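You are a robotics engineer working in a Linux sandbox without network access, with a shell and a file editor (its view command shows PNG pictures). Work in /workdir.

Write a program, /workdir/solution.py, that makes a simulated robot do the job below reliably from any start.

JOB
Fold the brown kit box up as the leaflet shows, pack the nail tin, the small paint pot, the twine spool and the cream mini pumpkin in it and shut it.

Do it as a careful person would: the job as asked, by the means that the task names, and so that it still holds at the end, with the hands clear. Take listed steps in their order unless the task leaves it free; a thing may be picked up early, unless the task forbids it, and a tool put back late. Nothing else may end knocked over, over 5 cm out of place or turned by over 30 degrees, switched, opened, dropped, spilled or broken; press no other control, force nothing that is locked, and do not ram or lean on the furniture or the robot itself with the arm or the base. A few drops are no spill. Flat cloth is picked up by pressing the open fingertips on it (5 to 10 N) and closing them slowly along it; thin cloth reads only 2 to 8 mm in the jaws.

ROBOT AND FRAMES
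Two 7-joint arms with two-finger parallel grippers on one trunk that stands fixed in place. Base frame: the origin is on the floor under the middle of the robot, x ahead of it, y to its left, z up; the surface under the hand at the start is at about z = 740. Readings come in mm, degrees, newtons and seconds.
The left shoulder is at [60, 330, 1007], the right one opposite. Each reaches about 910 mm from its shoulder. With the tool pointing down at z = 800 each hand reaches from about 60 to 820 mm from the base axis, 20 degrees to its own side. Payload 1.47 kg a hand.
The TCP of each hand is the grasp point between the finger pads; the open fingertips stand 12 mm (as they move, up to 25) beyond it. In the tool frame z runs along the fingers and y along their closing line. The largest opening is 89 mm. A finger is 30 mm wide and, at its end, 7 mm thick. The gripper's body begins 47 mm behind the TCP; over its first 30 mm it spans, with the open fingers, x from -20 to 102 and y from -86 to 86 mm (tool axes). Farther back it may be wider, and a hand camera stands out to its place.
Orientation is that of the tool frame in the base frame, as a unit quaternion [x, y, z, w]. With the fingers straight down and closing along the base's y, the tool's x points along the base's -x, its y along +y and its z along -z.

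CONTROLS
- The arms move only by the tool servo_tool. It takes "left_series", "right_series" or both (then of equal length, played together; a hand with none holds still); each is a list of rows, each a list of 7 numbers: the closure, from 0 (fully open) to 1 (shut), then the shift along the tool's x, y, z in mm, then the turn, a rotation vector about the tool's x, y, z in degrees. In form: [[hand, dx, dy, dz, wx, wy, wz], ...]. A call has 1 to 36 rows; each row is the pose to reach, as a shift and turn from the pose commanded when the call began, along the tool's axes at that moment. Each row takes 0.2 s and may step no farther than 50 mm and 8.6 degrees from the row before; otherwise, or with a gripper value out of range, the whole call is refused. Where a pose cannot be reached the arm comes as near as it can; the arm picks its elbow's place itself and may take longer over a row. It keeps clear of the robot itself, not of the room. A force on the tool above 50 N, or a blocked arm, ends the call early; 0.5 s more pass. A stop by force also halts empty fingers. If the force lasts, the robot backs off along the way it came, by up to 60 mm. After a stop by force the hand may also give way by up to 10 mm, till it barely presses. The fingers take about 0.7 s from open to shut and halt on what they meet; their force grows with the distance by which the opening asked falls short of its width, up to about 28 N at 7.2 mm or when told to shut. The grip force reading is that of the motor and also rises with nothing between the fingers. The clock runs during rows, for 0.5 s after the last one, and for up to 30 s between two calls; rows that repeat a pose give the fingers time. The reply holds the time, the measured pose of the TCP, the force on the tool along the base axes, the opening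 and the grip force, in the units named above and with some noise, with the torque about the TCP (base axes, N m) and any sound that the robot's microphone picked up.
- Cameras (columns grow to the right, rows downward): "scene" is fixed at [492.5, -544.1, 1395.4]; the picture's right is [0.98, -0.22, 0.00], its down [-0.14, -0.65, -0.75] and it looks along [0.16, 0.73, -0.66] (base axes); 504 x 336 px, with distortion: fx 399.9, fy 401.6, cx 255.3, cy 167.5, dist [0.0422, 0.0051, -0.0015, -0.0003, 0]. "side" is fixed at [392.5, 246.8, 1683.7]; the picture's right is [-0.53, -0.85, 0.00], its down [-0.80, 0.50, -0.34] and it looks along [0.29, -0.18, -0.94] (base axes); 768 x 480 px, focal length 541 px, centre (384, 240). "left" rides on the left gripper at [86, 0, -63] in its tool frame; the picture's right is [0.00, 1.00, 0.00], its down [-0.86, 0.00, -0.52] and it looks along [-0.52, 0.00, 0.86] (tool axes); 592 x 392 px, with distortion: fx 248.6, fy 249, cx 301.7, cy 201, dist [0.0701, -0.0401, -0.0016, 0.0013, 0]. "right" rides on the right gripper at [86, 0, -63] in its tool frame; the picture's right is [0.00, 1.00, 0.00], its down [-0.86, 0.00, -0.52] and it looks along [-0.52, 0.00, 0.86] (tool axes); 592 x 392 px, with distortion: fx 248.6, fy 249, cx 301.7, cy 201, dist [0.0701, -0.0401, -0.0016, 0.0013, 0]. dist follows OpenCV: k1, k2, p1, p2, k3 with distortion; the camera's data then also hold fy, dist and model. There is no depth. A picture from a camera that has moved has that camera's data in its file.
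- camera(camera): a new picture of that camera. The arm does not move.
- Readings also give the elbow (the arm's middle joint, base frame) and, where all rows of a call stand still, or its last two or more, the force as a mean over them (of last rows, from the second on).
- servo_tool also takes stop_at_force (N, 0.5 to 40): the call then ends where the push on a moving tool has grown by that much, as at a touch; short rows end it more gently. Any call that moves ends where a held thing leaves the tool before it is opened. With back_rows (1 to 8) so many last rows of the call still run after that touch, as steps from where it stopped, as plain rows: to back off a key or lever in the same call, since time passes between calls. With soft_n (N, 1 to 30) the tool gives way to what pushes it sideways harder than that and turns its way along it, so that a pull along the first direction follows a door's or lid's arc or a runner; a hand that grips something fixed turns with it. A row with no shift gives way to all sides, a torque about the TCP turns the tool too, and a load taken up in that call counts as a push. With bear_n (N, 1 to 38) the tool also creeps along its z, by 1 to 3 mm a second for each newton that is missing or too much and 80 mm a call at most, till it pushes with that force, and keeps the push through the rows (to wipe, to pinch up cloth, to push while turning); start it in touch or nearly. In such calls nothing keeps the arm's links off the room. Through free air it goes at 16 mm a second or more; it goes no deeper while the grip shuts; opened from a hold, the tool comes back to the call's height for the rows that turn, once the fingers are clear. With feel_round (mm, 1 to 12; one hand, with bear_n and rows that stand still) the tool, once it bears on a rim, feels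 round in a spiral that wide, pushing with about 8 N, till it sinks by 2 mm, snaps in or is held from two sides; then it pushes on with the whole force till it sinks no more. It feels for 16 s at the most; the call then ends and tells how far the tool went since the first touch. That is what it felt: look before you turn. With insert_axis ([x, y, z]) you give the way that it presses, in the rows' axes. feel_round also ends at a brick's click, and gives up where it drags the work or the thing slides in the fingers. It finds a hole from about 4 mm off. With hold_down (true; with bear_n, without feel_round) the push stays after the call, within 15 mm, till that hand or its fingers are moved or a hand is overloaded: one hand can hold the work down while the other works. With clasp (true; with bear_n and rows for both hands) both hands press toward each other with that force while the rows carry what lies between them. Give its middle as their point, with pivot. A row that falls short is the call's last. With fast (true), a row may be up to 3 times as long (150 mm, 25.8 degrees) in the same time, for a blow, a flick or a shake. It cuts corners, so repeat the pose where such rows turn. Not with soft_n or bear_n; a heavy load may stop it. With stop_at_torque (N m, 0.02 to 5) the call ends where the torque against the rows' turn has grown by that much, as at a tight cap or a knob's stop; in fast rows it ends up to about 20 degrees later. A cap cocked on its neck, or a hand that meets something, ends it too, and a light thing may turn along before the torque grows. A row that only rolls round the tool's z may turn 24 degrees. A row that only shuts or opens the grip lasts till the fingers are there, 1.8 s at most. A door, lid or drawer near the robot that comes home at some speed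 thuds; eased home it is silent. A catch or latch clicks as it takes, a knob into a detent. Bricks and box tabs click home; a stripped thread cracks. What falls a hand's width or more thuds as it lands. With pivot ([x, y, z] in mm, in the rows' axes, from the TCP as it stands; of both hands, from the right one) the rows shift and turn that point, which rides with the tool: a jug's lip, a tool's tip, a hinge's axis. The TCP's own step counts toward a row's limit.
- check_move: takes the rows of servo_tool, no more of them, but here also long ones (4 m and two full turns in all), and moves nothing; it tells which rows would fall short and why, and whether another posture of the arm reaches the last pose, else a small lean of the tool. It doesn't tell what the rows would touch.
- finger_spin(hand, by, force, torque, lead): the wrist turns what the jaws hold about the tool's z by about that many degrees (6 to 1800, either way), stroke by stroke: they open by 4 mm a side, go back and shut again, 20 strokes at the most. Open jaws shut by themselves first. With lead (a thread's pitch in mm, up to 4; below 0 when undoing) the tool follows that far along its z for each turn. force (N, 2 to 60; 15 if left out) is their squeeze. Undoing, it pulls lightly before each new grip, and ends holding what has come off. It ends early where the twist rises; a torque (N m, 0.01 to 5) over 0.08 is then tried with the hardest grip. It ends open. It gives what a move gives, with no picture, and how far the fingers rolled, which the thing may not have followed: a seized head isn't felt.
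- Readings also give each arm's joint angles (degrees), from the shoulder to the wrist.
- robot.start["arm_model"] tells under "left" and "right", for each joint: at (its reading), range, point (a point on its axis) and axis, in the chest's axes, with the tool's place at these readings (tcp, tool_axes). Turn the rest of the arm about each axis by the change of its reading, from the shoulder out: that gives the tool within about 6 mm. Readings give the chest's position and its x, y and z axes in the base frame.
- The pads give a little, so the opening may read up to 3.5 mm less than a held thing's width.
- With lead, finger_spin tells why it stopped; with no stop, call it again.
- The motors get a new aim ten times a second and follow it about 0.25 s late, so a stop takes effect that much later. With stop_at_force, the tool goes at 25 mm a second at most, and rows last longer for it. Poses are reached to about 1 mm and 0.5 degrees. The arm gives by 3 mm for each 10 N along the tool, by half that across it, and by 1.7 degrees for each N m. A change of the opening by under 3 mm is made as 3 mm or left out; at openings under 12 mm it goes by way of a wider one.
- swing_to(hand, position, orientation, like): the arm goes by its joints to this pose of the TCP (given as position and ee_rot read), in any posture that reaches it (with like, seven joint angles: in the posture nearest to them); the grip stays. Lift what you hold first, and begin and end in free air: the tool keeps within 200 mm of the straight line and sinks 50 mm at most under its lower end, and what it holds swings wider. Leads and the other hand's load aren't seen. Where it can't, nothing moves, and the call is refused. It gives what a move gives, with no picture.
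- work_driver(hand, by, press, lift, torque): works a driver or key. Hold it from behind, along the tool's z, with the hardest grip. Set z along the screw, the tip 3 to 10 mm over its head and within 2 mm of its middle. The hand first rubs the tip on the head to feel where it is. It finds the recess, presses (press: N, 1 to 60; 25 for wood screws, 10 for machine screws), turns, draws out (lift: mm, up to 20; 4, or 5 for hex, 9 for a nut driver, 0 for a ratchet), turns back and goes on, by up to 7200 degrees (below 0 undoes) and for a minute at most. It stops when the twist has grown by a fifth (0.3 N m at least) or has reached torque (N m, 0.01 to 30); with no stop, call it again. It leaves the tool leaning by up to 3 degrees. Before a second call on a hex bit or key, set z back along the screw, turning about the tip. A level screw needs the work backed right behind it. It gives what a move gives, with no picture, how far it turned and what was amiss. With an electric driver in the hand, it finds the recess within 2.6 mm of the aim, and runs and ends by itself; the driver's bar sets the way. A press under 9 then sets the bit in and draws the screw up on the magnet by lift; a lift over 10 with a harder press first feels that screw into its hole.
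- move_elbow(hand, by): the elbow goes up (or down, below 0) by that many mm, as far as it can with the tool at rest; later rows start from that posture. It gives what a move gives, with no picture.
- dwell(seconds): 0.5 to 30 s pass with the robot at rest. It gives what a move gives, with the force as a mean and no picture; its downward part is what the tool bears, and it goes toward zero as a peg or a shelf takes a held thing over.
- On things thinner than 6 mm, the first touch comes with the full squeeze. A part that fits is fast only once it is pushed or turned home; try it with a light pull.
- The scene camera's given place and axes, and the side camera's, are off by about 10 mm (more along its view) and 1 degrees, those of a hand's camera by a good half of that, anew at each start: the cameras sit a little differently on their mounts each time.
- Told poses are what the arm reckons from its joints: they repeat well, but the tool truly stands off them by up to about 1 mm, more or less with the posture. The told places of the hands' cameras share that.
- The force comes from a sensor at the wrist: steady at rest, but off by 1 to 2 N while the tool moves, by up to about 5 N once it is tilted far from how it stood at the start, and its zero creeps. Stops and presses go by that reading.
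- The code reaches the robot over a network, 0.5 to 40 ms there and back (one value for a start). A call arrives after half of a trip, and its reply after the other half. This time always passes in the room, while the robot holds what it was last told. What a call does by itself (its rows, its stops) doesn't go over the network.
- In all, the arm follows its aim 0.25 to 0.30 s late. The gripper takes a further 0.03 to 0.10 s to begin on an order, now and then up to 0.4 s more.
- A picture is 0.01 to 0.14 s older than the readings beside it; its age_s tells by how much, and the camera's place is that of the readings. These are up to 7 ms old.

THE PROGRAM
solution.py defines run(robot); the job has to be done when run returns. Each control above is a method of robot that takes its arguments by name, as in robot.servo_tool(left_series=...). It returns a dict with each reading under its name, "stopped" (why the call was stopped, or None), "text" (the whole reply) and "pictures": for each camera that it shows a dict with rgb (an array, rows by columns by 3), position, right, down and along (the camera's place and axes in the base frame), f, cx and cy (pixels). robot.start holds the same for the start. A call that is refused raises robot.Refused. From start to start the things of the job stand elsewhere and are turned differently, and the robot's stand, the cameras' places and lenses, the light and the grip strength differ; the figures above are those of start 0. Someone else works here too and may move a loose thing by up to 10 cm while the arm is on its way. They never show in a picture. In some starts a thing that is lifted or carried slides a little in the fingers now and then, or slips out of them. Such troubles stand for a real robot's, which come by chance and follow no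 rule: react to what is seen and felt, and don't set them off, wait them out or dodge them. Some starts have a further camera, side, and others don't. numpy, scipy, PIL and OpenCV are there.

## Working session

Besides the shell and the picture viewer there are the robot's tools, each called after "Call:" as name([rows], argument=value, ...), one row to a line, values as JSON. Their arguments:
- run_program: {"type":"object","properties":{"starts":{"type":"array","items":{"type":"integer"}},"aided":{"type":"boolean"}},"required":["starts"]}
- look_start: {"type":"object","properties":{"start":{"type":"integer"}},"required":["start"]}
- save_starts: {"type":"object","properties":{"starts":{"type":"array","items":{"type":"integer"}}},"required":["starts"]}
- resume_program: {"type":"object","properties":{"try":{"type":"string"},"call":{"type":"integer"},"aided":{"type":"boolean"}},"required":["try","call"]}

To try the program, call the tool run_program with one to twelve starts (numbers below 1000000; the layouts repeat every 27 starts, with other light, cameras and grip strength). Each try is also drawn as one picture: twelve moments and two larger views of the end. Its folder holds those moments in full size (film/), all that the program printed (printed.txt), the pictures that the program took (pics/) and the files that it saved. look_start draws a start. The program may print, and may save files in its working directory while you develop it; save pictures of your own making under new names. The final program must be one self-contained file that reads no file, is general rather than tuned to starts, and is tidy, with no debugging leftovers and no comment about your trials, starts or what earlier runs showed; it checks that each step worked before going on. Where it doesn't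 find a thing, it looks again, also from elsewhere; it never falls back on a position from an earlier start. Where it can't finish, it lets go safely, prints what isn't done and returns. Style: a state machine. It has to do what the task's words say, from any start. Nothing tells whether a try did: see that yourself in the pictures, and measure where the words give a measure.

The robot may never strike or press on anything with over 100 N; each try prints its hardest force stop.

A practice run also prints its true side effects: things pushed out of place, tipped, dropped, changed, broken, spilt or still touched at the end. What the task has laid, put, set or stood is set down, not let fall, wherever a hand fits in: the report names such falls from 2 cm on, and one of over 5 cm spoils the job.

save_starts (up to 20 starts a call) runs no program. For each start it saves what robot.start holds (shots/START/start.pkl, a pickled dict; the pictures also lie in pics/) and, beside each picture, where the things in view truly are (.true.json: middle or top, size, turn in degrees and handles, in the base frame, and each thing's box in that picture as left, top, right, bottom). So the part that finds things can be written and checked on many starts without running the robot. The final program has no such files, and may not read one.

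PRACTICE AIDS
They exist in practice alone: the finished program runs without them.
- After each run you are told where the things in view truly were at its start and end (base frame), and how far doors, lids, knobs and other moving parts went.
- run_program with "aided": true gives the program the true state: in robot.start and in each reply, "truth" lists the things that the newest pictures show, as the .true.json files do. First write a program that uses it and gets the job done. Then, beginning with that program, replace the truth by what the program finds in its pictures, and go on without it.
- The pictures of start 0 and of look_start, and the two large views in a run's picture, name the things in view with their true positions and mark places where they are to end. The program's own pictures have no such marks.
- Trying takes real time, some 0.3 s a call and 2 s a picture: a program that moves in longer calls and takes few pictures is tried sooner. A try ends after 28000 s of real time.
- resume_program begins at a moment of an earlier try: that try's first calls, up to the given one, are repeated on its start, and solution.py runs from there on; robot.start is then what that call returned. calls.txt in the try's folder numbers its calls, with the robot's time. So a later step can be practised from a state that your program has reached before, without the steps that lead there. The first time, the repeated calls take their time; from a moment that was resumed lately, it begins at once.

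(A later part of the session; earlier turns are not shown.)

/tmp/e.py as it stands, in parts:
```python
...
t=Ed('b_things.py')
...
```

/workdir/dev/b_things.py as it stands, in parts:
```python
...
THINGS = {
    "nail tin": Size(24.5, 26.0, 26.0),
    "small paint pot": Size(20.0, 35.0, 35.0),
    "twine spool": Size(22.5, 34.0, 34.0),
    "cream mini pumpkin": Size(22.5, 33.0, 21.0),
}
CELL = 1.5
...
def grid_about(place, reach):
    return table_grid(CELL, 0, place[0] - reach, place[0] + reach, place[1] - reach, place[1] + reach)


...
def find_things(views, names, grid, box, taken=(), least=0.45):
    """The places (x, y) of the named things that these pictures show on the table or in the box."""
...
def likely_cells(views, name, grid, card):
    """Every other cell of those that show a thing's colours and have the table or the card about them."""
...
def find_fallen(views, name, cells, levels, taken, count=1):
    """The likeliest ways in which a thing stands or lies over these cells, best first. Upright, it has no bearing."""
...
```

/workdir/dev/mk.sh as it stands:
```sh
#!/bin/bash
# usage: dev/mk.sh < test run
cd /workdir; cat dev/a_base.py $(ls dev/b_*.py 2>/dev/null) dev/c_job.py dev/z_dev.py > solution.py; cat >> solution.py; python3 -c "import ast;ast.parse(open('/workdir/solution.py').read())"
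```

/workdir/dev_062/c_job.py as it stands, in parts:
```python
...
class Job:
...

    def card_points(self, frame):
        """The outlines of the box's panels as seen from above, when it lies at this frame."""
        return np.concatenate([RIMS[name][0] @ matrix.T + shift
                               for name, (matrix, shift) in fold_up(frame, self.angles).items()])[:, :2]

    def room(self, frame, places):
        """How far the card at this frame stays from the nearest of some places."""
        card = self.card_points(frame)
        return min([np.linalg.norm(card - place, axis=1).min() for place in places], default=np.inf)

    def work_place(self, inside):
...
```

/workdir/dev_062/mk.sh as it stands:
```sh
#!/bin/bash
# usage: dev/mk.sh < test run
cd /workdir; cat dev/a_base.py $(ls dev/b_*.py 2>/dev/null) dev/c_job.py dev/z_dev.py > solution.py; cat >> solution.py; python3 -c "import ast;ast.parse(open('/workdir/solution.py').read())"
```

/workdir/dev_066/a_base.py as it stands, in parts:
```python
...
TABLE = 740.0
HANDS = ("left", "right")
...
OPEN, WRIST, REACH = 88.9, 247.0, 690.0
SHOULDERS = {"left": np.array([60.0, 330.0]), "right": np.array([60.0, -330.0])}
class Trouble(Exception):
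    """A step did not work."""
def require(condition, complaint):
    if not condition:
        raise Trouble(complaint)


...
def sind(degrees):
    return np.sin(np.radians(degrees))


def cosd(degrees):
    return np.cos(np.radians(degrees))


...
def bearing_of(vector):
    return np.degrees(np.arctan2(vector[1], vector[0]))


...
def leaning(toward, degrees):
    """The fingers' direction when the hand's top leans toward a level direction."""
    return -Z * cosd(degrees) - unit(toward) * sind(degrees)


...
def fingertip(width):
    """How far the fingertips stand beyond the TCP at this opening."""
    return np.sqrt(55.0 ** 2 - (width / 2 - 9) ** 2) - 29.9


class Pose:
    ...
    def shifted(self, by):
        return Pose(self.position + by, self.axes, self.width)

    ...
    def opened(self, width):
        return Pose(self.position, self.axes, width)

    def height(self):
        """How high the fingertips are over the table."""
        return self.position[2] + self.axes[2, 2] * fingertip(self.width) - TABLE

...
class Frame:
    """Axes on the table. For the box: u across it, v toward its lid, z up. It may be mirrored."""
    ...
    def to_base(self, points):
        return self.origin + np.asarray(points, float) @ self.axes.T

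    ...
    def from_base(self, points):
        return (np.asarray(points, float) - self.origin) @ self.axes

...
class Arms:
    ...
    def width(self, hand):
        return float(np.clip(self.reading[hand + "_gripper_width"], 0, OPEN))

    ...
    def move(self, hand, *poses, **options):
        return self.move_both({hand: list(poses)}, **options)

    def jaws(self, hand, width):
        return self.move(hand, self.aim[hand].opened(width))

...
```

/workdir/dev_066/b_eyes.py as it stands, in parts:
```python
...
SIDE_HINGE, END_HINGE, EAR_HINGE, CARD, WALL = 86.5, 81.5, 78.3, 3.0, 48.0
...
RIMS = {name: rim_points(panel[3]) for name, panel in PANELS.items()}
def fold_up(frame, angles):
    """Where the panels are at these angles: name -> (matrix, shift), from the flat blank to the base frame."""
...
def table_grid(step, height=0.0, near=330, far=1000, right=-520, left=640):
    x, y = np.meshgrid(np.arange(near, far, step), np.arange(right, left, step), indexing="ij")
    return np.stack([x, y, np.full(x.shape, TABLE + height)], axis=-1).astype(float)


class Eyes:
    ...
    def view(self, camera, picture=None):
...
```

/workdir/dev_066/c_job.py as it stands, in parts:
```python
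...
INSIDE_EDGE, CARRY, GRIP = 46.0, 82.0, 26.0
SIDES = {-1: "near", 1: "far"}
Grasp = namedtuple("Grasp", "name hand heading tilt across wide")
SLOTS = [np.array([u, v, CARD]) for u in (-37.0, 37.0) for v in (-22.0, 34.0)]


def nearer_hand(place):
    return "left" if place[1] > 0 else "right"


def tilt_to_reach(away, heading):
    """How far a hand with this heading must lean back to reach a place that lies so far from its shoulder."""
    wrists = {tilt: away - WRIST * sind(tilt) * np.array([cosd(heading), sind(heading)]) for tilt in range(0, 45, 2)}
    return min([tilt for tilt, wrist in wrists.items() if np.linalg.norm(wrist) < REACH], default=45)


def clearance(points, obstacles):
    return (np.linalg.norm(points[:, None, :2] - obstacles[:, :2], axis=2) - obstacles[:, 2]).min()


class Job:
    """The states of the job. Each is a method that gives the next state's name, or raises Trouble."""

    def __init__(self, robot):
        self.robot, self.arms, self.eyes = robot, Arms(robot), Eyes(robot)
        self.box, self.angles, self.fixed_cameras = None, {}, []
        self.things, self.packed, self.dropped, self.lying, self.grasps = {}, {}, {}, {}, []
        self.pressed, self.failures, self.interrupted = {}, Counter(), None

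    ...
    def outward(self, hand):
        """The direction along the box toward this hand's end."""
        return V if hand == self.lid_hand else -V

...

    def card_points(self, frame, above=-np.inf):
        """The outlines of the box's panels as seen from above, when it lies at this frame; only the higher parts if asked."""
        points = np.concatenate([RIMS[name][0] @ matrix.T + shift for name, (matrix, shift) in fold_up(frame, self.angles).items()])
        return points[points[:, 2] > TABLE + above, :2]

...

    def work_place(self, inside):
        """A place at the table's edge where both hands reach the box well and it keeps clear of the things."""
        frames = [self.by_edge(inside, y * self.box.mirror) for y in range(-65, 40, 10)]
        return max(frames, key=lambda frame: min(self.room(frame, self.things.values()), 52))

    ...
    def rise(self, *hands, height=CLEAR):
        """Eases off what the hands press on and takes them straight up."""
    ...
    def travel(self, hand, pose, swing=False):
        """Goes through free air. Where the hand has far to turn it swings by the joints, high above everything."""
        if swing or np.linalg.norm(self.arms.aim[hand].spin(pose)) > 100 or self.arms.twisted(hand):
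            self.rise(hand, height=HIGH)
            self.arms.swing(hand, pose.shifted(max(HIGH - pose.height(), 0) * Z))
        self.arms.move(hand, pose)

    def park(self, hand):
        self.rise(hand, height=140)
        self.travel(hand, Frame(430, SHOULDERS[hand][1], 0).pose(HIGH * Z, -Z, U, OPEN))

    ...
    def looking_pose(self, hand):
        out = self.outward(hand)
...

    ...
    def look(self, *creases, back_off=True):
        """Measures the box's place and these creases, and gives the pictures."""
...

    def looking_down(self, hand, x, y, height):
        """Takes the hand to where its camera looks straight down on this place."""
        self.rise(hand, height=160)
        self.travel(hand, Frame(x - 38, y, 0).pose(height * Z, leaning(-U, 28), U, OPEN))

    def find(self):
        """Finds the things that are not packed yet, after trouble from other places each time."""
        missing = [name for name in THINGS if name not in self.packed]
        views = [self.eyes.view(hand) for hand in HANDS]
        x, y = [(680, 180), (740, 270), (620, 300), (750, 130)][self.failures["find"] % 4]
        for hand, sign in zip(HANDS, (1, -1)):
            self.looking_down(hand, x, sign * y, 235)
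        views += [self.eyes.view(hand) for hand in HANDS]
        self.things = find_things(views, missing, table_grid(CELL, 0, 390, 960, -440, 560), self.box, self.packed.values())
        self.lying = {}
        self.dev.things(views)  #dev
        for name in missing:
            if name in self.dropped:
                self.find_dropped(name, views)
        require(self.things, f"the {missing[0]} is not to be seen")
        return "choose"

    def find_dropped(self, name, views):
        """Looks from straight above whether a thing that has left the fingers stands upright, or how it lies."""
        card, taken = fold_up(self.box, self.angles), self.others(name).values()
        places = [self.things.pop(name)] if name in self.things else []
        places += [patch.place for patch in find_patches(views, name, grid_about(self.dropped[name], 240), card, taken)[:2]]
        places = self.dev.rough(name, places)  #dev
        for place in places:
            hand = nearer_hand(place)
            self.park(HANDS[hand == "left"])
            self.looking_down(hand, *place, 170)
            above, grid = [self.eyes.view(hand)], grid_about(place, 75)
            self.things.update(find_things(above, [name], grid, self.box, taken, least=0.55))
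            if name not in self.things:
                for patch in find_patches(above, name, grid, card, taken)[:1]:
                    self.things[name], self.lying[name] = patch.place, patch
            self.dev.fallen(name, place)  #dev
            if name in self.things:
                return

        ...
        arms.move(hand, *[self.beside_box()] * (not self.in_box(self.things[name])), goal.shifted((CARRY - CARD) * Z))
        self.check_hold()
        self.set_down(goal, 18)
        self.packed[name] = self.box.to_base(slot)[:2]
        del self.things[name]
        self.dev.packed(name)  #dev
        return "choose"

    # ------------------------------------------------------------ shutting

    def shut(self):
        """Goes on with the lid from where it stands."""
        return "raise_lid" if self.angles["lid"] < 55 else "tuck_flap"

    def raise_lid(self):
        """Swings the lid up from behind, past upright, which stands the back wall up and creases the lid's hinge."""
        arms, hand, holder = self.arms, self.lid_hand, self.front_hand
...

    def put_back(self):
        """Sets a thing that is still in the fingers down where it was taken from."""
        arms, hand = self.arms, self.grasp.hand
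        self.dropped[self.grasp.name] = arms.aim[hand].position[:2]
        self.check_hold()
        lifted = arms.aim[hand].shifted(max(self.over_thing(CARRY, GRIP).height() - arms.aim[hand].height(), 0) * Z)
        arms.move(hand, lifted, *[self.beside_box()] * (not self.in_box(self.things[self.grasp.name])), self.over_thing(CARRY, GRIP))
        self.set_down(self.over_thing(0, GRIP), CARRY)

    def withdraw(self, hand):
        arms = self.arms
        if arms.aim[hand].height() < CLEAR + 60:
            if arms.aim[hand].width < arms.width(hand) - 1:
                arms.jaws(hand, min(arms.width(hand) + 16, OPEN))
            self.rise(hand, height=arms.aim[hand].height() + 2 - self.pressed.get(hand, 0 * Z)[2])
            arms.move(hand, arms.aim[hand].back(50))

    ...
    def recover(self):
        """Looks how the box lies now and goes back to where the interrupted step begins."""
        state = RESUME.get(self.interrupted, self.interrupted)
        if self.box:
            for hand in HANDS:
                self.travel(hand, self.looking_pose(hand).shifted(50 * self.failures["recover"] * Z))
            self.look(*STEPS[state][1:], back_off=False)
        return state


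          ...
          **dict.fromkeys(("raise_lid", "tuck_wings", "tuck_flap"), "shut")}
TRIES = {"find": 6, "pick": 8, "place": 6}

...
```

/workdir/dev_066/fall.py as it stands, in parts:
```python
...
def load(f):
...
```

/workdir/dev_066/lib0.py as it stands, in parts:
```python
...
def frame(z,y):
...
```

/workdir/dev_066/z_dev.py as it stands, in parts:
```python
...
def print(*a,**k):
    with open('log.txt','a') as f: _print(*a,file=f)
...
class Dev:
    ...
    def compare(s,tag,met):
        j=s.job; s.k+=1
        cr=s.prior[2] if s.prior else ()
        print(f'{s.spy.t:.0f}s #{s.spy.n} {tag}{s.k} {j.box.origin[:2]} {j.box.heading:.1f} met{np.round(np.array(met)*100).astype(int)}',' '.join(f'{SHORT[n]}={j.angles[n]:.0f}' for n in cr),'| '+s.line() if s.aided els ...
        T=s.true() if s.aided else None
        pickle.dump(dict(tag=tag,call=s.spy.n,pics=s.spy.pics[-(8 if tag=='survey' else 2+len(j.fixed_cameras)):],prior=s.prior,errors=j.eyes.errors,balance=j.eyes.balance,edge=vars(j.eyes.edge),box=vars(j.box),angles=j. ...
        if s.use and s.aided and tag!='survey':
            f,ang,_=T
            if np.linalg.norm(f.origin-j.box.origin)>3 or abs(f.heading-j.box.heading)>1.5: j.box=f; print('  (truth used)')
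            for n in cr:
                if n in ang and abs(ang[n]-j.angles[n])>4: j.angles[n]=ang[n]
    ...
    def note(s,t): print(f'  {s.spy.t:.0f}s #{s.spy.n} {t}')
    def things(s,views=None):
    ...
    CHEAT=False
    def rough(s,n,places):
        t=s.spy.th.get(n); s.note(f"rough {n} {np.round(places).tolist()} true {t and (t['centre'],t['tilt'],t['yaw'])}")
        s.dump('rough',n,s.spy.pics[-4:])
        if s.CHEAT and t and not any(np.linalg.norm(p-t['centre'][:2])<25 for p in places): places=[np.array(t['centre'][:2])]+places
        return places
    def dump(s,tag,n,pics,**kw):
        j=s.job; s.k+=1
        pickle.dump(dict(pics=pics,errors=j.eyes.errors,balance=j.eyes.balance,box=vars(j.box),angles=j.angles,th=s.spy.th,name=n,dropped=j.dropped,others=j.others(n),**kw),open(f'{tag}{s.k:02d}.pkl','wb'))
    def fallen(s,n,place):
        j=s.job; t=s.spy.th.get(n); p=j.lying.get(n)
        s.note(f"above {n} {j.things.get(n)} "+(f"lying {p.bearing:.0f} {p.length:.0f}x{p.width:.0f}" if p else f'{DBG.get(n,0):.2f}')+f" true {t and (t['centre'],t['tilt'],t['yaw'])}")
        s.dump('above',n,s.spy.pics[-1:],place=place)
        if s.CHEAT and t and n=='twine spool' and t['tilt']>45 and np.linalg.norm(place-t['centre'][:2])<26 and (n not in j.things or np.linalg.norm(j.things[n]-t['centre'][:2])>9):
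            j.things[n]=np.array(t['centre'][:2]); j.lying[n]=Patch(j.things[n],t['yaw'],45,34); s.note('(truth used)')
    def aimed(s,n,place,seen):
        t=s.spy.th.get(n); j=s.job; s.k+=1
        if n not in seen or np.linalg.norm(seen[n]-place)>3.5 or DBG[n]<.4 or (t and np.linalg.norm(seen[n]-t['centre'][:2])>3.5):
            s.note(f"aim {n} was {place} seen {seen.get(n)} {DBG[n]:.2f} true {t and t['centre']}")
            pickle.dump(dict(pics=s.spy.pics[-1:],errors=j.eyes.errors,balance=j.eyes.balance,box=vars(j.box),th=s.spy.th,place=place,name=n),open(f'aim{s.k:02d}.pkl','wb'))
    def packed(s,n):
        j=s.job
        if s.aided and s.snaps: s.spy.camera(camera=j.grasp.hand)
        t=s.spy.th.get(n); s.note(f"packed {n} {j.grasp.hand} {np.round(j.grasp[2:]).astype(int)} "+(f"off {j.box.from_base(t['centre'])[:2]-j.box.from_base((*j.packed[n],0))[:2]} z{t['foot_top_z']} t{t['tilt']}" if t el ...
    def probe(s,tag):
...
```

```bash
cd /workdir; cat > /tmp/edit1.py <<'EOF'
import re
s=open('dev/c_job.py').read()
def rep(a,b,cnt=1):
    global s
    assert s.count(a)==cnt,(s.count(a),a)
    s=s.replace(a,b)
def between(a,b,new):
    global s
    i=s.index(a); j=s.index(b,i); s=s[:i]+new+s[j:]

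rep('''Grasp = namedtuple("Grasp", "name hand heading tilt across wide")
SLOTS = [np.array([u, v, CARD]) for u in (-37.0, 37.0) for v in (-22.0, 34.0)]
''','''SLOTS = [np.array([u, v, CARD]) for u in (-37.0, 37.0) for v in (-22.0, 34.0)]
SPOTS = [np.array([u, v, CARD]) for u in range(-52, 53, 4) for v in range(-42, 47, 4)]
HAND_SHAPE = [(0, 7.5, 15), (35, 16, 15), (52, 28, 15), (62, 50, 102)]  # behind the tips, outside the pads, toward the camera
''')
between('def clearance(points, obstacles):','class Job:','''def distance_to(points, place):
    return np.linalg.norm(points[:, :2] - place[:2], axis=1).min()


def hand_room(pose, tops):
    """How far the hand, with the space between its fingers, stays from what stands under these points."""
    x, y, z = ((np.concatenate([tops - depth * Z for depth in range(0, 41, 10)]) - pose.position) @ pose.axes).T
    return min(np.max([z - fingertip(pose.width) + behind, np.abs(y) - pose.width / 2 - outside, x - ahead, -x - 15], axis=0).min()
               for behind, outside, ahead in HAND_SHAPE)


class Grasp(namedtuple("Grasp", "name hand heading tilt across gap aside higher")):
    """A way to hold a thing that is `across` wide. The pads may sit aside of its middle, or higher than usual."""

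    @property
    def wide(self):
        return self.across + 2 * self.gap

    def pose(self, frame, foot, toward, width):
        """The pose that holds the thing standing at this point, low enough for the pads to lie on its widest part."""
        along, upward = leaning(toward, self.tilt), leaning(toward, self.tilt + 90)
        raised = max(3.5 + 15 * sind(self.tilt) - 15 + 9 * cosd(self.tilt), 0) / max(sind(self.tilt), 0.1)
        tips = foot + (15 + self.higher) * Z + self.aside * toward + 9 * along + raised * upward
        return frame.pose(tips, along, -toward, self.across).opened(width)


''')
rep('''        self.things, self.packed, self.dropped, self.lying, self.grasps = {}, {}, {}, {}, []
''','''        self.things, self.packed, self.astray, self.fallen = {}, {}, {}, {}
        self.grasps, self.missed, self.blocked = [], [], []
''')
between('    def card_points(self, frame','    def work_place(','''    def card_points(self, frame):
        """The outlines of the box's panels when it lies at this frame."""
        return np.concatenate([RIMS[name][0] @ matrix.T + shift for name, (matrix, shift) in fold_up(frame, self.angles).items()])

    def room(self, frame, places):
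        """How far the card at this frame stays from the nearest of some places."""
        card = self.card_points(frame)
        return min([distance_to(card, place) for place in places], default=np.inf)

''')
between('    def looking_down(self','    # ------------------------------------------------------------ shutting','''    def looking_down(self, hand, x, y, height):
        """Takes the hand to where its camera looks straight down on this place."""
        self.rise(hand, height=160)
        self.travel(hand, Frame(min(x, 860) - 38, y, 0).pose(height * Z, leaning(-U, 28), U, OPEN))

    def find(self):
        """Finds the things that are not packed yet, after trouble from other places each time."""
        missing = [name for name in THINGS if name not in self.packed]
        views = [self.eyes.view(hand) for hand in HANDS]
        x, y = [(680, 180), (740, 270), (620, 300), (750, 130)][self.failures["find"] % 4]
        for hand, sign in zip(HANDS, (1, -1)):
            self.looking_down(hand, x, sign * y, 235)
        views += [self.eyes.view(hand) for hand in HANDS]
        seen = find_things(views, missing, table_grid(CELL, 0, 390, 960, -440, 560), self.box, self.packed.values())
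        self.things, self.fallen = {name: place for name, place in seen.items() if name not in self.astray}, {}
        self.dev.things(views)  #dev
        for name in missing:
            if name in self.astray:
                self.find_astray(name, views)
        lost = [name for name in missing if name not in self.things]
        require(not lost or self.things and self.failures["find"] > 1, "the " + " and the ".join(lost) + " can't be seen")
        return "choose"

    def find_astray(self, name, views):
        """Finds how a thing lies that has left the fingers, by looking at its likeliest places from straight above."""
        last, taken, falls = self.astray[name], self.others(name).values(), []

        def merit(fall):
            return fall.score - max(np.linalg.norm(fall.place - last) - 100, 0) / 1500 - 0.06 * self.misses(fall.place)

        cells = likely_cells(views, name, grid_about(last, 240), fold_up(self.box, self.angles))
        for rough in sorted(find_fallen(views, name, cells, (3, 32), taken, 3), key=merit, reverse=True):
            hand, cells = nearer_hand(rough.place), grid_about(rough.place, 10).reshape(-1, 3)
            self.park(HANDS[hand == "left"])
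            self.looking_down(hand, *rough.place, 170)
            falls += find_fallen([*views, self.eyes.view(hand)], name, cells, range(0, 43, 3), taken)
            self.dev.fallen(name, rough, falls[-1], views)  #dev
            if merit(falls[-1]) > 0.45:
                break
        best = max(falls, key=merit, default=None)
        if best and best.score > 0.33:
            self.things[name], self.fallen[name] = best.place, best

    def misses(self, place):
        """How often the fingers have tried in vain to take something here."""
        return sum(np.linalg.norm(place - other) < 20 for other in self.missed)

    def others(self, name):
        return {other: place for other, place in {**self.things, **self.packed}.items() if other != name}

    def in_box(self, place):
        return bool(np.all(np.abs(self.box.from_base((*place, TABLE))[:2]) < END_HINGE))

    def level(self, name):
        """How high over the table a thing's foot is."""
        return max(CARD * self.in_box(self.things[name]), self.fallen[name].level - 4 if name in self.fallen else 0)

    def lying(self, name):
        return name in self.fallen and self.fallen[name].bearing is not None

    def obstacles(self, name):
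        """Points on the tops of what stands about a thing: the box's walls and the other things."""
        card = self.card_points(self.box)
        tops = [Frame(*place, angle).to_base([(part * THINGS[other].radius, 0, CARD + THINGS[other].height) for part in (0.4, 1)])
                for other, place in self.others(name).items() for angle in range(0, 360, 15)]
        return np.concatenate([card[card[:, 2] > TABLE + 18], *tops])

    def grips(self, name, bearing):
        """The headings in which a hand may take a thing, each with the thing's width between the fingers."""
        radius, length, _ = THINGS[name]
        if self.lying(name):
            return [(self.fallen[name].bearing + by, 2 * radius * abs(cosd(by)) + length * abs(sind(by))) for by in range(0, 360, 15)]
        headings = [bearing + offset for offset in range(-75, 76, 15)] + [self.box.heading + 90 * k for k in range(4)]
        return [(heading, 2 * radius) for heading in headings]

    def plan_grasp(self, name):
        """The best way to take a thing with the hand clear of the card and the other things, or None."""
        place, tops, plans = self.things[name], self.obstacles(name), []
        for hand, shoulder in SHOULDERS.items():
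            away = place - shoulder
            for heading, across in self.grips(name, bearing_of(away)):
                tilt, offset = tilt_to_reach(away, heading), between(heading, bearing_of(away))
                tried = sum(old[:2] == (name, hand) and between(old.heading, heading) < 20 for old in self.grasps)
                cost = tilt + 0.1 * offset + 0.01 * np.linalg.norm(away) + 2 * abs(across - 2 * THINGS[name].radius) + 5 * tried ** 2
                for gap, aside, higher in product((12, 7, 4), (0, -7, 7), (0, 8)) if tilt < 45 and offset < 95 else ():
                    grasp = Grasp(name, hand, heading, tilt, across, gap, aside, higher)
                    room = hand_room(self.over_thing(0, grasp.wide, grasp), tops)
                    if grasp.wide < OPEN and room > 0:
                        plans.append((cost + 4 * max(9 - room, 0) - 5 * gap + 2 * abs(aside) + 4 * higher, grasp))
        return min(plans)[1] if plans else None

    def over_thing(self, height, width, grasp=None):
        grasp = grasp or self.grasp
        return grasp.pose(Frame(*self.things[grasp.name], grasp.heading), (height + self.level(grasp.name)) * Z, -U, width)

    def aim_at_thing(self):
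        """Measures the thing's place from close by. Tells how far off it was."""
        name, hand = self.grasp[:2]
        place = self.things[name]
        seen = find_things([self.eyes.view(hand)], [name], grid_about(place, 60), self.box, least=0.2)
        self.dev.aimed(name, place, seen)  #dev
        require(name in seen and np.linalg.norm(seen[name] - place) < 16, f"the {name} is no longer where it was")
        self.things[name] = seen[name]
        return np.linalg.norm(seen[name] - place)

    def check_hold(self):
        require(29 < self.arms.width(self.grasp.hand) < 60, f"the {self.grasp.name} is not in the fingers")

    def choose(self):
        """Chooses the next thing: first one that lies astray in the box, else the one that needs the hand tilted most."""
        if self.lying("nail tin"):
            return "topple"
        plans = {name: self.plan_grasp(name) for name in self.things}
        self.dev.plans(plans)  #dev
        for name, place in list(self.things.items()):
            if self.in_box(place) and self.level(name) < 10 and (not plans[name] or self.misses(place) > 1):
                self.packed[name], plans[name] = self.things.pop(name), None
                self.dev.note(f'LEFT {name}')  #dev
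        if any(plans.values()):
            self.grasps.append(max(filter(None, plans.values()), key=lambda grasp: (self.in_box(self.things[grasp.name]), grasp.tilt)))
            return "pick"
        require(not self.things, "the fingers can't get at the " + " and the ".join(self.things))
        self.look("back wall")
        return "shut" if len(self.packed) == len(THINGS) else "find"

    def pick(self):
        arms, (name, hand), wide = self.arms, self.grasp[:2], self.grasp.wide
        self.park(HANDS[hand == "left"])
        self.travel(hand, self.over_thing(100, wide), swing=True)
        arms.move(hand, self.over_thing(50, wide))
        if name not in self.fallen:
            self.aim_at_thing()
            arms.move(hand, self.over_thing(45, wide))
            require(self.aim_at_thing() < 4, f"the {name} does not stand still")
        self.astray[name] = self.things[name]
        self.missed.append(self.things[name])
        if arms.move(hand, self.over_thing(40, wide), self.over_thing(0, wide), pace=5, stop_at_force=4):
            short = arms.aim[hand].position[2] - self.over_thing(0, wide).position[2]
            self.dev.note(f'short {short:.0f}')  #dev
            require(short < (16 if name in self.fallen else 0), "the fingers came down on something")
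            self.grasps[-1] = self.grasp._replace(higher=self.grasp.higher + short + 5)
            arms.move(hand, self.over_thing(0, wide))
        arms.jaws(hand, GRIP)
        self.check_hold()
        self.missed.pop()
        arms.carrying = hand
        arms.move(hand, self.over_thing(CARRY, GRIP), pace=10)
        self.check_hold()
        return "place"

    def topple(self):
        """A tin on its rim is too tall for the box: the shut fingers tip it over, from the side where they have room."""
        arms, name = self.arms, "nail tin"
        place, tops = self.things[name], self.obstacles(name)
        tin, hand = Frame(*place, self.fallen[name].bearing), nearer_hand(place)
        away = place - SHOULDERS[hand]
        heading = min((tin.heading + 90 * k for k in range(4)), key=partial(between, bearing_of(away)))
        tilt = tilt_to_reach(away, heading)

        def pushing(distance, height):
            tips = (self.level(name) + height + 15 * sind(tilt)) * Z
            return Frame(*tin.to_base(distance * U)[:2], heading).pose(tips, leaning(-U, tilt), U)

        way = max((1, -1), key=lambda way: min(hand_room(pushing(-36 * way, 38), tops) + 20, distance_to(tops, tin.to_base(38 * way * U))))
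        self.park(HANDS[hand == "left"])
        self.travel(hand, pushing(-36 * way, 110), swing=True)
        arms.move(hand, pushing(-36 * way, 65))
        self.astray[name] = place
        require(not arms.move(hand, pushing(-36 * way, 38), pushing(10 * way, 38), pace=5, stop_at_force=6), f"the {name} does not tip over")
        self.look("back wall")
        return "find"

    def set_down(self, pose, early):
        """Lowers the held thing till it stands, at this pose or at most `early` mm above it, and lets it go."""
        arms, hand = self.arms, self.grasp.hand
        touched = arms.move(hand, pose.shifted(15 * Z), pace=5, stop_at_force=4)
        touched = touched or arms.move(hand, pose.shifted(-8 * Z), pace=3, stop_at_force=3)
        self.check_hold()
        self.dev.note(f'touch {bool(touched)} {arms.aim[hand].position[2] - pose.position[2]:.1f} w{arms.width(hand):.1f}')  #dev
        if arms.aim[hand].position[2] > pose.position[2] + early:
            self.blocked.append(pose.position + pose.axes[:, 2] * fingertip(self.grasp.across))
            raise Trouble(f"the {self.grasp.name} touches too early")
        arms.carrying = None
        arms.jaws(hand, arms.width(hand) + 10)
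        self.rise(hand)

    def beside_box(self):
        """Where a thing from outside passes the lid's wing on its way in, the hand leaning toward its shoulder."""
        start = self.things[self.grasp.name]
        place = self.box.to_base((140, np.clip(self.box.from_base((*start, TABLE))[1], -100, 60), 0))[:2]
        passing = self.grasp.pose(Frame(*place, bearing_of(place - SHOULDERS[self.grasp.hand])), CARRY * Z, -U, GRIP)
        return [] if self.in_box(start) else [passing]

    def free_spot(self):
        """The free slot that lies farthest from the hand's own end of the box, or else the spot with the most room."""
        grasp, out, tops = self.grasp, self.outward(self.grasp.hand), self.obstacles(self.grasp.name)

        def gap(spot):
            place = self.box.to_base(spot)
            return min([distance_to(tops, place) - THINGS[grasp.name].radius]
                       + [np.linalg.norm((place - other)[:2]) - 16 for other in self.blocked])

        free = [slot for slot in SLOTS if gap(slot) > 3]
        if free:
            return min(free, key=lambda slot: slot @ out)
        return max(SPOTS, key=lambda spot: min(gap(spot), hand_room(grasp.pose(self.box, spot, out, grasp.across + 8), tops) + 4, 7)
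                   + np.linalg.norm(spot) / 100)

    def place(self):
        arms, (name, hand), spot = self.arms, self.grasp[:2], self.free_spot()
        goal = self.grasp.pose(self.box, spot, self.outward(hand), GRIP)
        arms.move(hand, *self.beside_box(), goal.shifted((CARRY - CARD) * Z))
        self.check_hold()
        self.set_down(goal, 18)
        self.packed[name] = self.box.to_base(spot)[:2]
        del self.things[name]
        self.dev.packed(name, spot)  #dev
        return "choose"

''')
between('    def put_back(self):','    def withdraw(','''    def put_back(self):
        """Sets a thing that is still in the fingers down where it was taken from."""
        arms, (name, hand) = self.arms, self.grasp[:2]
        self.astray[name] = arms.aim[hand].position[:2]
        self.check_hold()
        lifted = arms.aim[hand].shifted(max(self.over_thing(CARRY, GRIP).height() - arms.aim[hand].height(), 0) * Z)
        arms.move(hand, lifted, *self.beside_box(), self.over_thing(CARRY, GRIP))
        self.astray[name] = self.things[name]
        self.set_down(self.over_thing(0, GRIP), CARRY)

''')
rep('''            for hand in HANDS:
                self.travel(hand, self.looking_pose(hand).shifted(50''','''            for hand in sorted(HANDS, key=lambda hand: -abs(self.arms.aim[hand].position[1] - SHOULDERS[hand][1])):
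                self.travel(hand, self.looking_pose(hand).shifted(50''')
rep('TRIES = {"find": 6, "pick": 8, "place": 6}','TRIES = {"find": 7, "pick": 8, "place": 7}')
open('dev/c_job.py','w').write(s)

s=open('dev/z_dev.py').read()
between('    def rough(s,n,places):','    def aimed(','''    def dump(s,tag,n,pics,**kw):
        j=s.job; s.k+=1
        pickle.dump(dict(pics=pics,errors=j.eyes.errors,balance=j.eyes.balance,box=vars(j.box),angles=j.angles,th=s.spy.th,name=n,dropped=j.astray,others=j.others(n),**kw),open(f'{tag}{s.k:02d}.pkl','wb'))
    def fallen(s,n,rough,f,views):
        j=s.job; t=s.spy.th.get(n)
        s.note(f"above {n[-5:]} {rough.score:.2f}>{f.score:.2f} uv{j.box.from_base((*f.place,0))[:2].round()} L{f.level:.0f} b{f.bearing}"+(f" | e{np.linalg.norm(f.place-t['centre'][:2]):.1f} foot{t['foot_top_z'][0]-740:.0f} t{t['tilt']} y{(t['yaw']+90)%180:.0f}" if t else ''))
        s.dump('above',n,s.findpics+s.spy.pics[-1:],place=rough.place)
    def plans(s,plans):
        if s.job.fallen: s.note('plans '+' '.join(f"{n[-5:]}:{g and (g.hand[0],*np.round(g[2:]).astype(int).tolist())}" for n,g in plans.items() if n in s.job.fallen))
''')
rep("        j=s.job; s.k+=1\n        s.note('things '","        j=s.job; s.k+=1; s.findpics=s.spy.pics[-4:]\n        s.note('things '")
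rep("def packed(s,n):","def packed(s,n,spot):")
rep("{np.round(j.grasp[2:]).astype(int)} \"","{np.round(j.grasp[2:]).astype(int)} at{spot[:2]} \"")
open('dev/z_dev.py','w').write(s)
EOF
python3 /tmp/edit1.py && grep -n "card_points\|self.dropped\|self.lying\|clearance\|self.holding(" dev/c_job.py; cat dev/off.py dev/fall.py; ls runs | tail -60 | tr '\n' ' '
```

```text
81:    def card_points(self, frame):
87:        card = self.card_points(frame)
619:        card = self.card_points(self.box)
627:        if self.lying(name):
667:        if self.lying("nail tin"):
import sys; sys.path.insert(0,'/workdir/dev')
import pickle,json,glob,time
exec(open('/workdir/dev/a_base.py').read()); exec(open('/workdir/dev/b_eyes.py').read())
np.set_printoptions(precision=1,suppress=True,linewidth=200)
def truth(s):
    th={}
    for f in glob.glob(f'/workdir/shots/{s}/pics/*.true.json'):
        for t in json.load(open(f))['things']: th[t['name'].replace('brown kit box','').strip() or 'box']=t
    return th
def start(s): return pickle.load(open(f'/workdir/shots/{s}/start.pkl','rb'))
class Fake:
    def __init__(s,st): s.start=st
def tframe(b):
    yaw=b['yaw']; m=1 if cosd(yaw)>0 else -1
    return Frame(b['centre'][0],b['centre'][1],(yaw if m>0 else yaw%360-180),m)
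def draw(e,v,f,ang,k=2,reach=5):
    im=cv2.resize(v.rgb.clip(0,255).astype(np.uint8)[...,::-1],None,fx=k,fy=k,interpolation=cv2.INTER_CUBIC).copy()
    pl=fold_up(f,ang)
    for n,(M,t) in pl.items():
        for p in v.project(RIMS[n][0]@M.T+t): cv2.circle(im,tuple(((p+.5)*k).astype(int)),1,(255,0,0),-1)
    for m in e.outline(v,pl,reach)[0]:
        for p in m[3]: cv2.circle(im,tuple(((p+.5)*k).astype(int)),1,(0,0,255),-1)
    return im
exec(open('/workdir/dev/off.py').read()); exec(open('/workdir/dev/b_things.py').read())
def fr(v): return Frame(*v['origin'][:2],v['heading'],v['mirror'])
def load(f):
    d=pickle.load(open(f,'rb')); d['views']=[View(c,p,d['errors'][c],d['balance'][c]) for c,p in d['pics']]; d['B']=fr(d['box']); d['card']=fold_up(d['B'],d['angles']); return d
def mark(v,pts,h=22):
    im=v.rgb.clip(0,255).astype(np.uint8).copy()
    for p,c in pts: cv2.circle(im,tuple(v.project(np.array([*p[:2],TABLE+h])).astype(int).tolist()),4,c,1)
    return im
058_start26 058_start8 059_start22 060_start12 060_start28 060_start29 060_start34 060_start40 060_start48 060_start49 060_start52 061_start11 061_start12 061_start18 061_start19 061_start22 061_start25 061_start26 061_start28 061_start3 061_start40 061_start48 061_start7 062_start12 062_start17 062_start20 062_start22 062_start25 062_start28 062_start3 062_start8 063_start22 064_start54 064_start55 064_start56 064_start58 064_start59 064_start60 064_start61 064_start63 065_start64 065_start65 065_start66 065_start67 065_start68 065_start69 065_start70 065_start71 065_start72 065_start73 065_start74 065_start75 066_start30 066_start31 066_start32 066_start33 066_start35 066_start36 066_start37 066_start38 
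```

```bash
cd /workdir; python3 - <<'EOF'
s=open('dev/c_job.py').read()
a='''        if self.lying("nail tin"):
'''
assert a in s
s=s.replace(a,'''        if self.lying("nail tin") and self.misses(self.things["nail tin"]) < 3:
''')
a='''        self.astray[name] = place
        require(not arms.move(hand, pushing'''
assert a in s
s=s.replace(a,'''        self.astray[name] = place
        self.missed.append(place)
        require(not arms.move(hand, pushing''')
open('dev/c_job.py','w').write(s)
EOF
cat > /tmp/p1.py <<'EOF'
import glob,pickle,re,time,numpy as np
def mod(d):
    g={}; exec(''.join(open(f'/workdir/{d}/{n}.py').read() for n in ('a_base','b_eyes','b_things','c_job')),g); return g
O,N=mod('dev_066'),mod('dev')
seen=set()
for f in sorted(glob.glob('/workdir/runs/0*/find*.pkl')):
    st=int(re.search(r'start(\d+)',f).group(1))%27
    if st in seen: continue
    d=pickle.load(open(f,'rb'))
    if len(d['found'])<4 or d.get('packed'): continue
    k=int(re.findall(r'\d+',f)[-1]); lk=f.replace(f'find{k:02d}',f'look{k-1:02d}')
    try: ang=pickle.load(open(lk,'rb'))['angles']
    except Exception: continue
    seen.add(st); out=[]
    for g in (O,N):
        j=g['Job'].__new__(g['Job']); v=d['box']; j.box=g['Frame'](*v['origin'][:2],v['heading'],v['mirror']); j.angles=ang
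        j.things=dict(d['found']); j.packed={}; j.lying_=0; j.grasps=[]; j.blocked=[]; j.missed=[]
        if g is O: j.lying={}
        else: j.fallen={}
        res=[]; t0=time.time()
        while j.things:
            pl={n:j.plan_grasp(n) for n in j.things}
            gr=max(filter(None,pl.values()),key=lambda x:x.tilt); j.grasps.append(gr)
            if g is N: spot=j.free_spot()
            else:
                free=[s for s in g['SLOTS'] if all(np.linalg.norm(j.box.to_base(s)[:2]-p)>49 for p in j.others(gr.name).values())]; spot=min(free,key=lambda s:s@j.outward(gr.hand))
            res.append(f"{gr.name[-3:]} {gr.hand[0]} {gr.heading:.0f} t{gr.tilt} w{gr.wide:.0f}"+(f" a{gr.aside}h{gr.higher}" if g is N and (gr.aside or gr.higher) else '')+f" {spot[0]:.0f},{spot[1]:.0f}")
            j.packed[gr.name]=j.box.to_base(spot)[:2]; del j.things[gr.name]
        out.append(res)
    print(st,f'{time.time()-t0:.1f}s','same' if out[0]==out[1] else [(a,b) for a,b in zip(*out) if a!=b],flush=True)
EOF
python3 /tmp/p1.py
```

```text
11 0.4s [('pot r 22 t32 w64 -37,-22', 'pot r 7 t32 w64 -37,-22')]
12 0.4s same
18 0.3s same
19 0.5s same
22 0.3s same
25 0.4s same
26 0.5s same
1 0.7s same
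3 0.4s same
13 0.7s [('pot l -49 t30 w64 -37,34', 'ool r 9 t30 w69 -37,-22'), ('ool r 24 t30 w69 -37,-22', 'kin r 16 t28 w69 37,-22'), ('kin r 16 t28 w69 37,-22', 'pot l -19 t26 w64 -37,34')]
21 0.7s [('pot l -9 t14 w64 -37,34', 'pot l -24 t14 w64 -37,34')]
7 0.4s same
17 0.5s [('ool l -50 t40 w69 -37,-22', 'pot r 7 t34 w64 -37,34'), ('pot r 22 t32 w64 -37,34', 'ool l -20 t32 w69 -37,-22')]
20 1.1s same
8 0.9s same
0 0.6s same
2 0.6s same
4 0.6s same
5 1.6s same
6 1.5s same
9 0.6s same
10 0.6s same
```

```bash
cd /workdir; (cat dev/drop.py; echo "Dev.SNAPS=False; DROP_SEED=7; DROP_KINDS=['box','box','box','wall','mat']; TRIES.update(pick=12)") | dev/mk.sh
```

```text
(no output)
```

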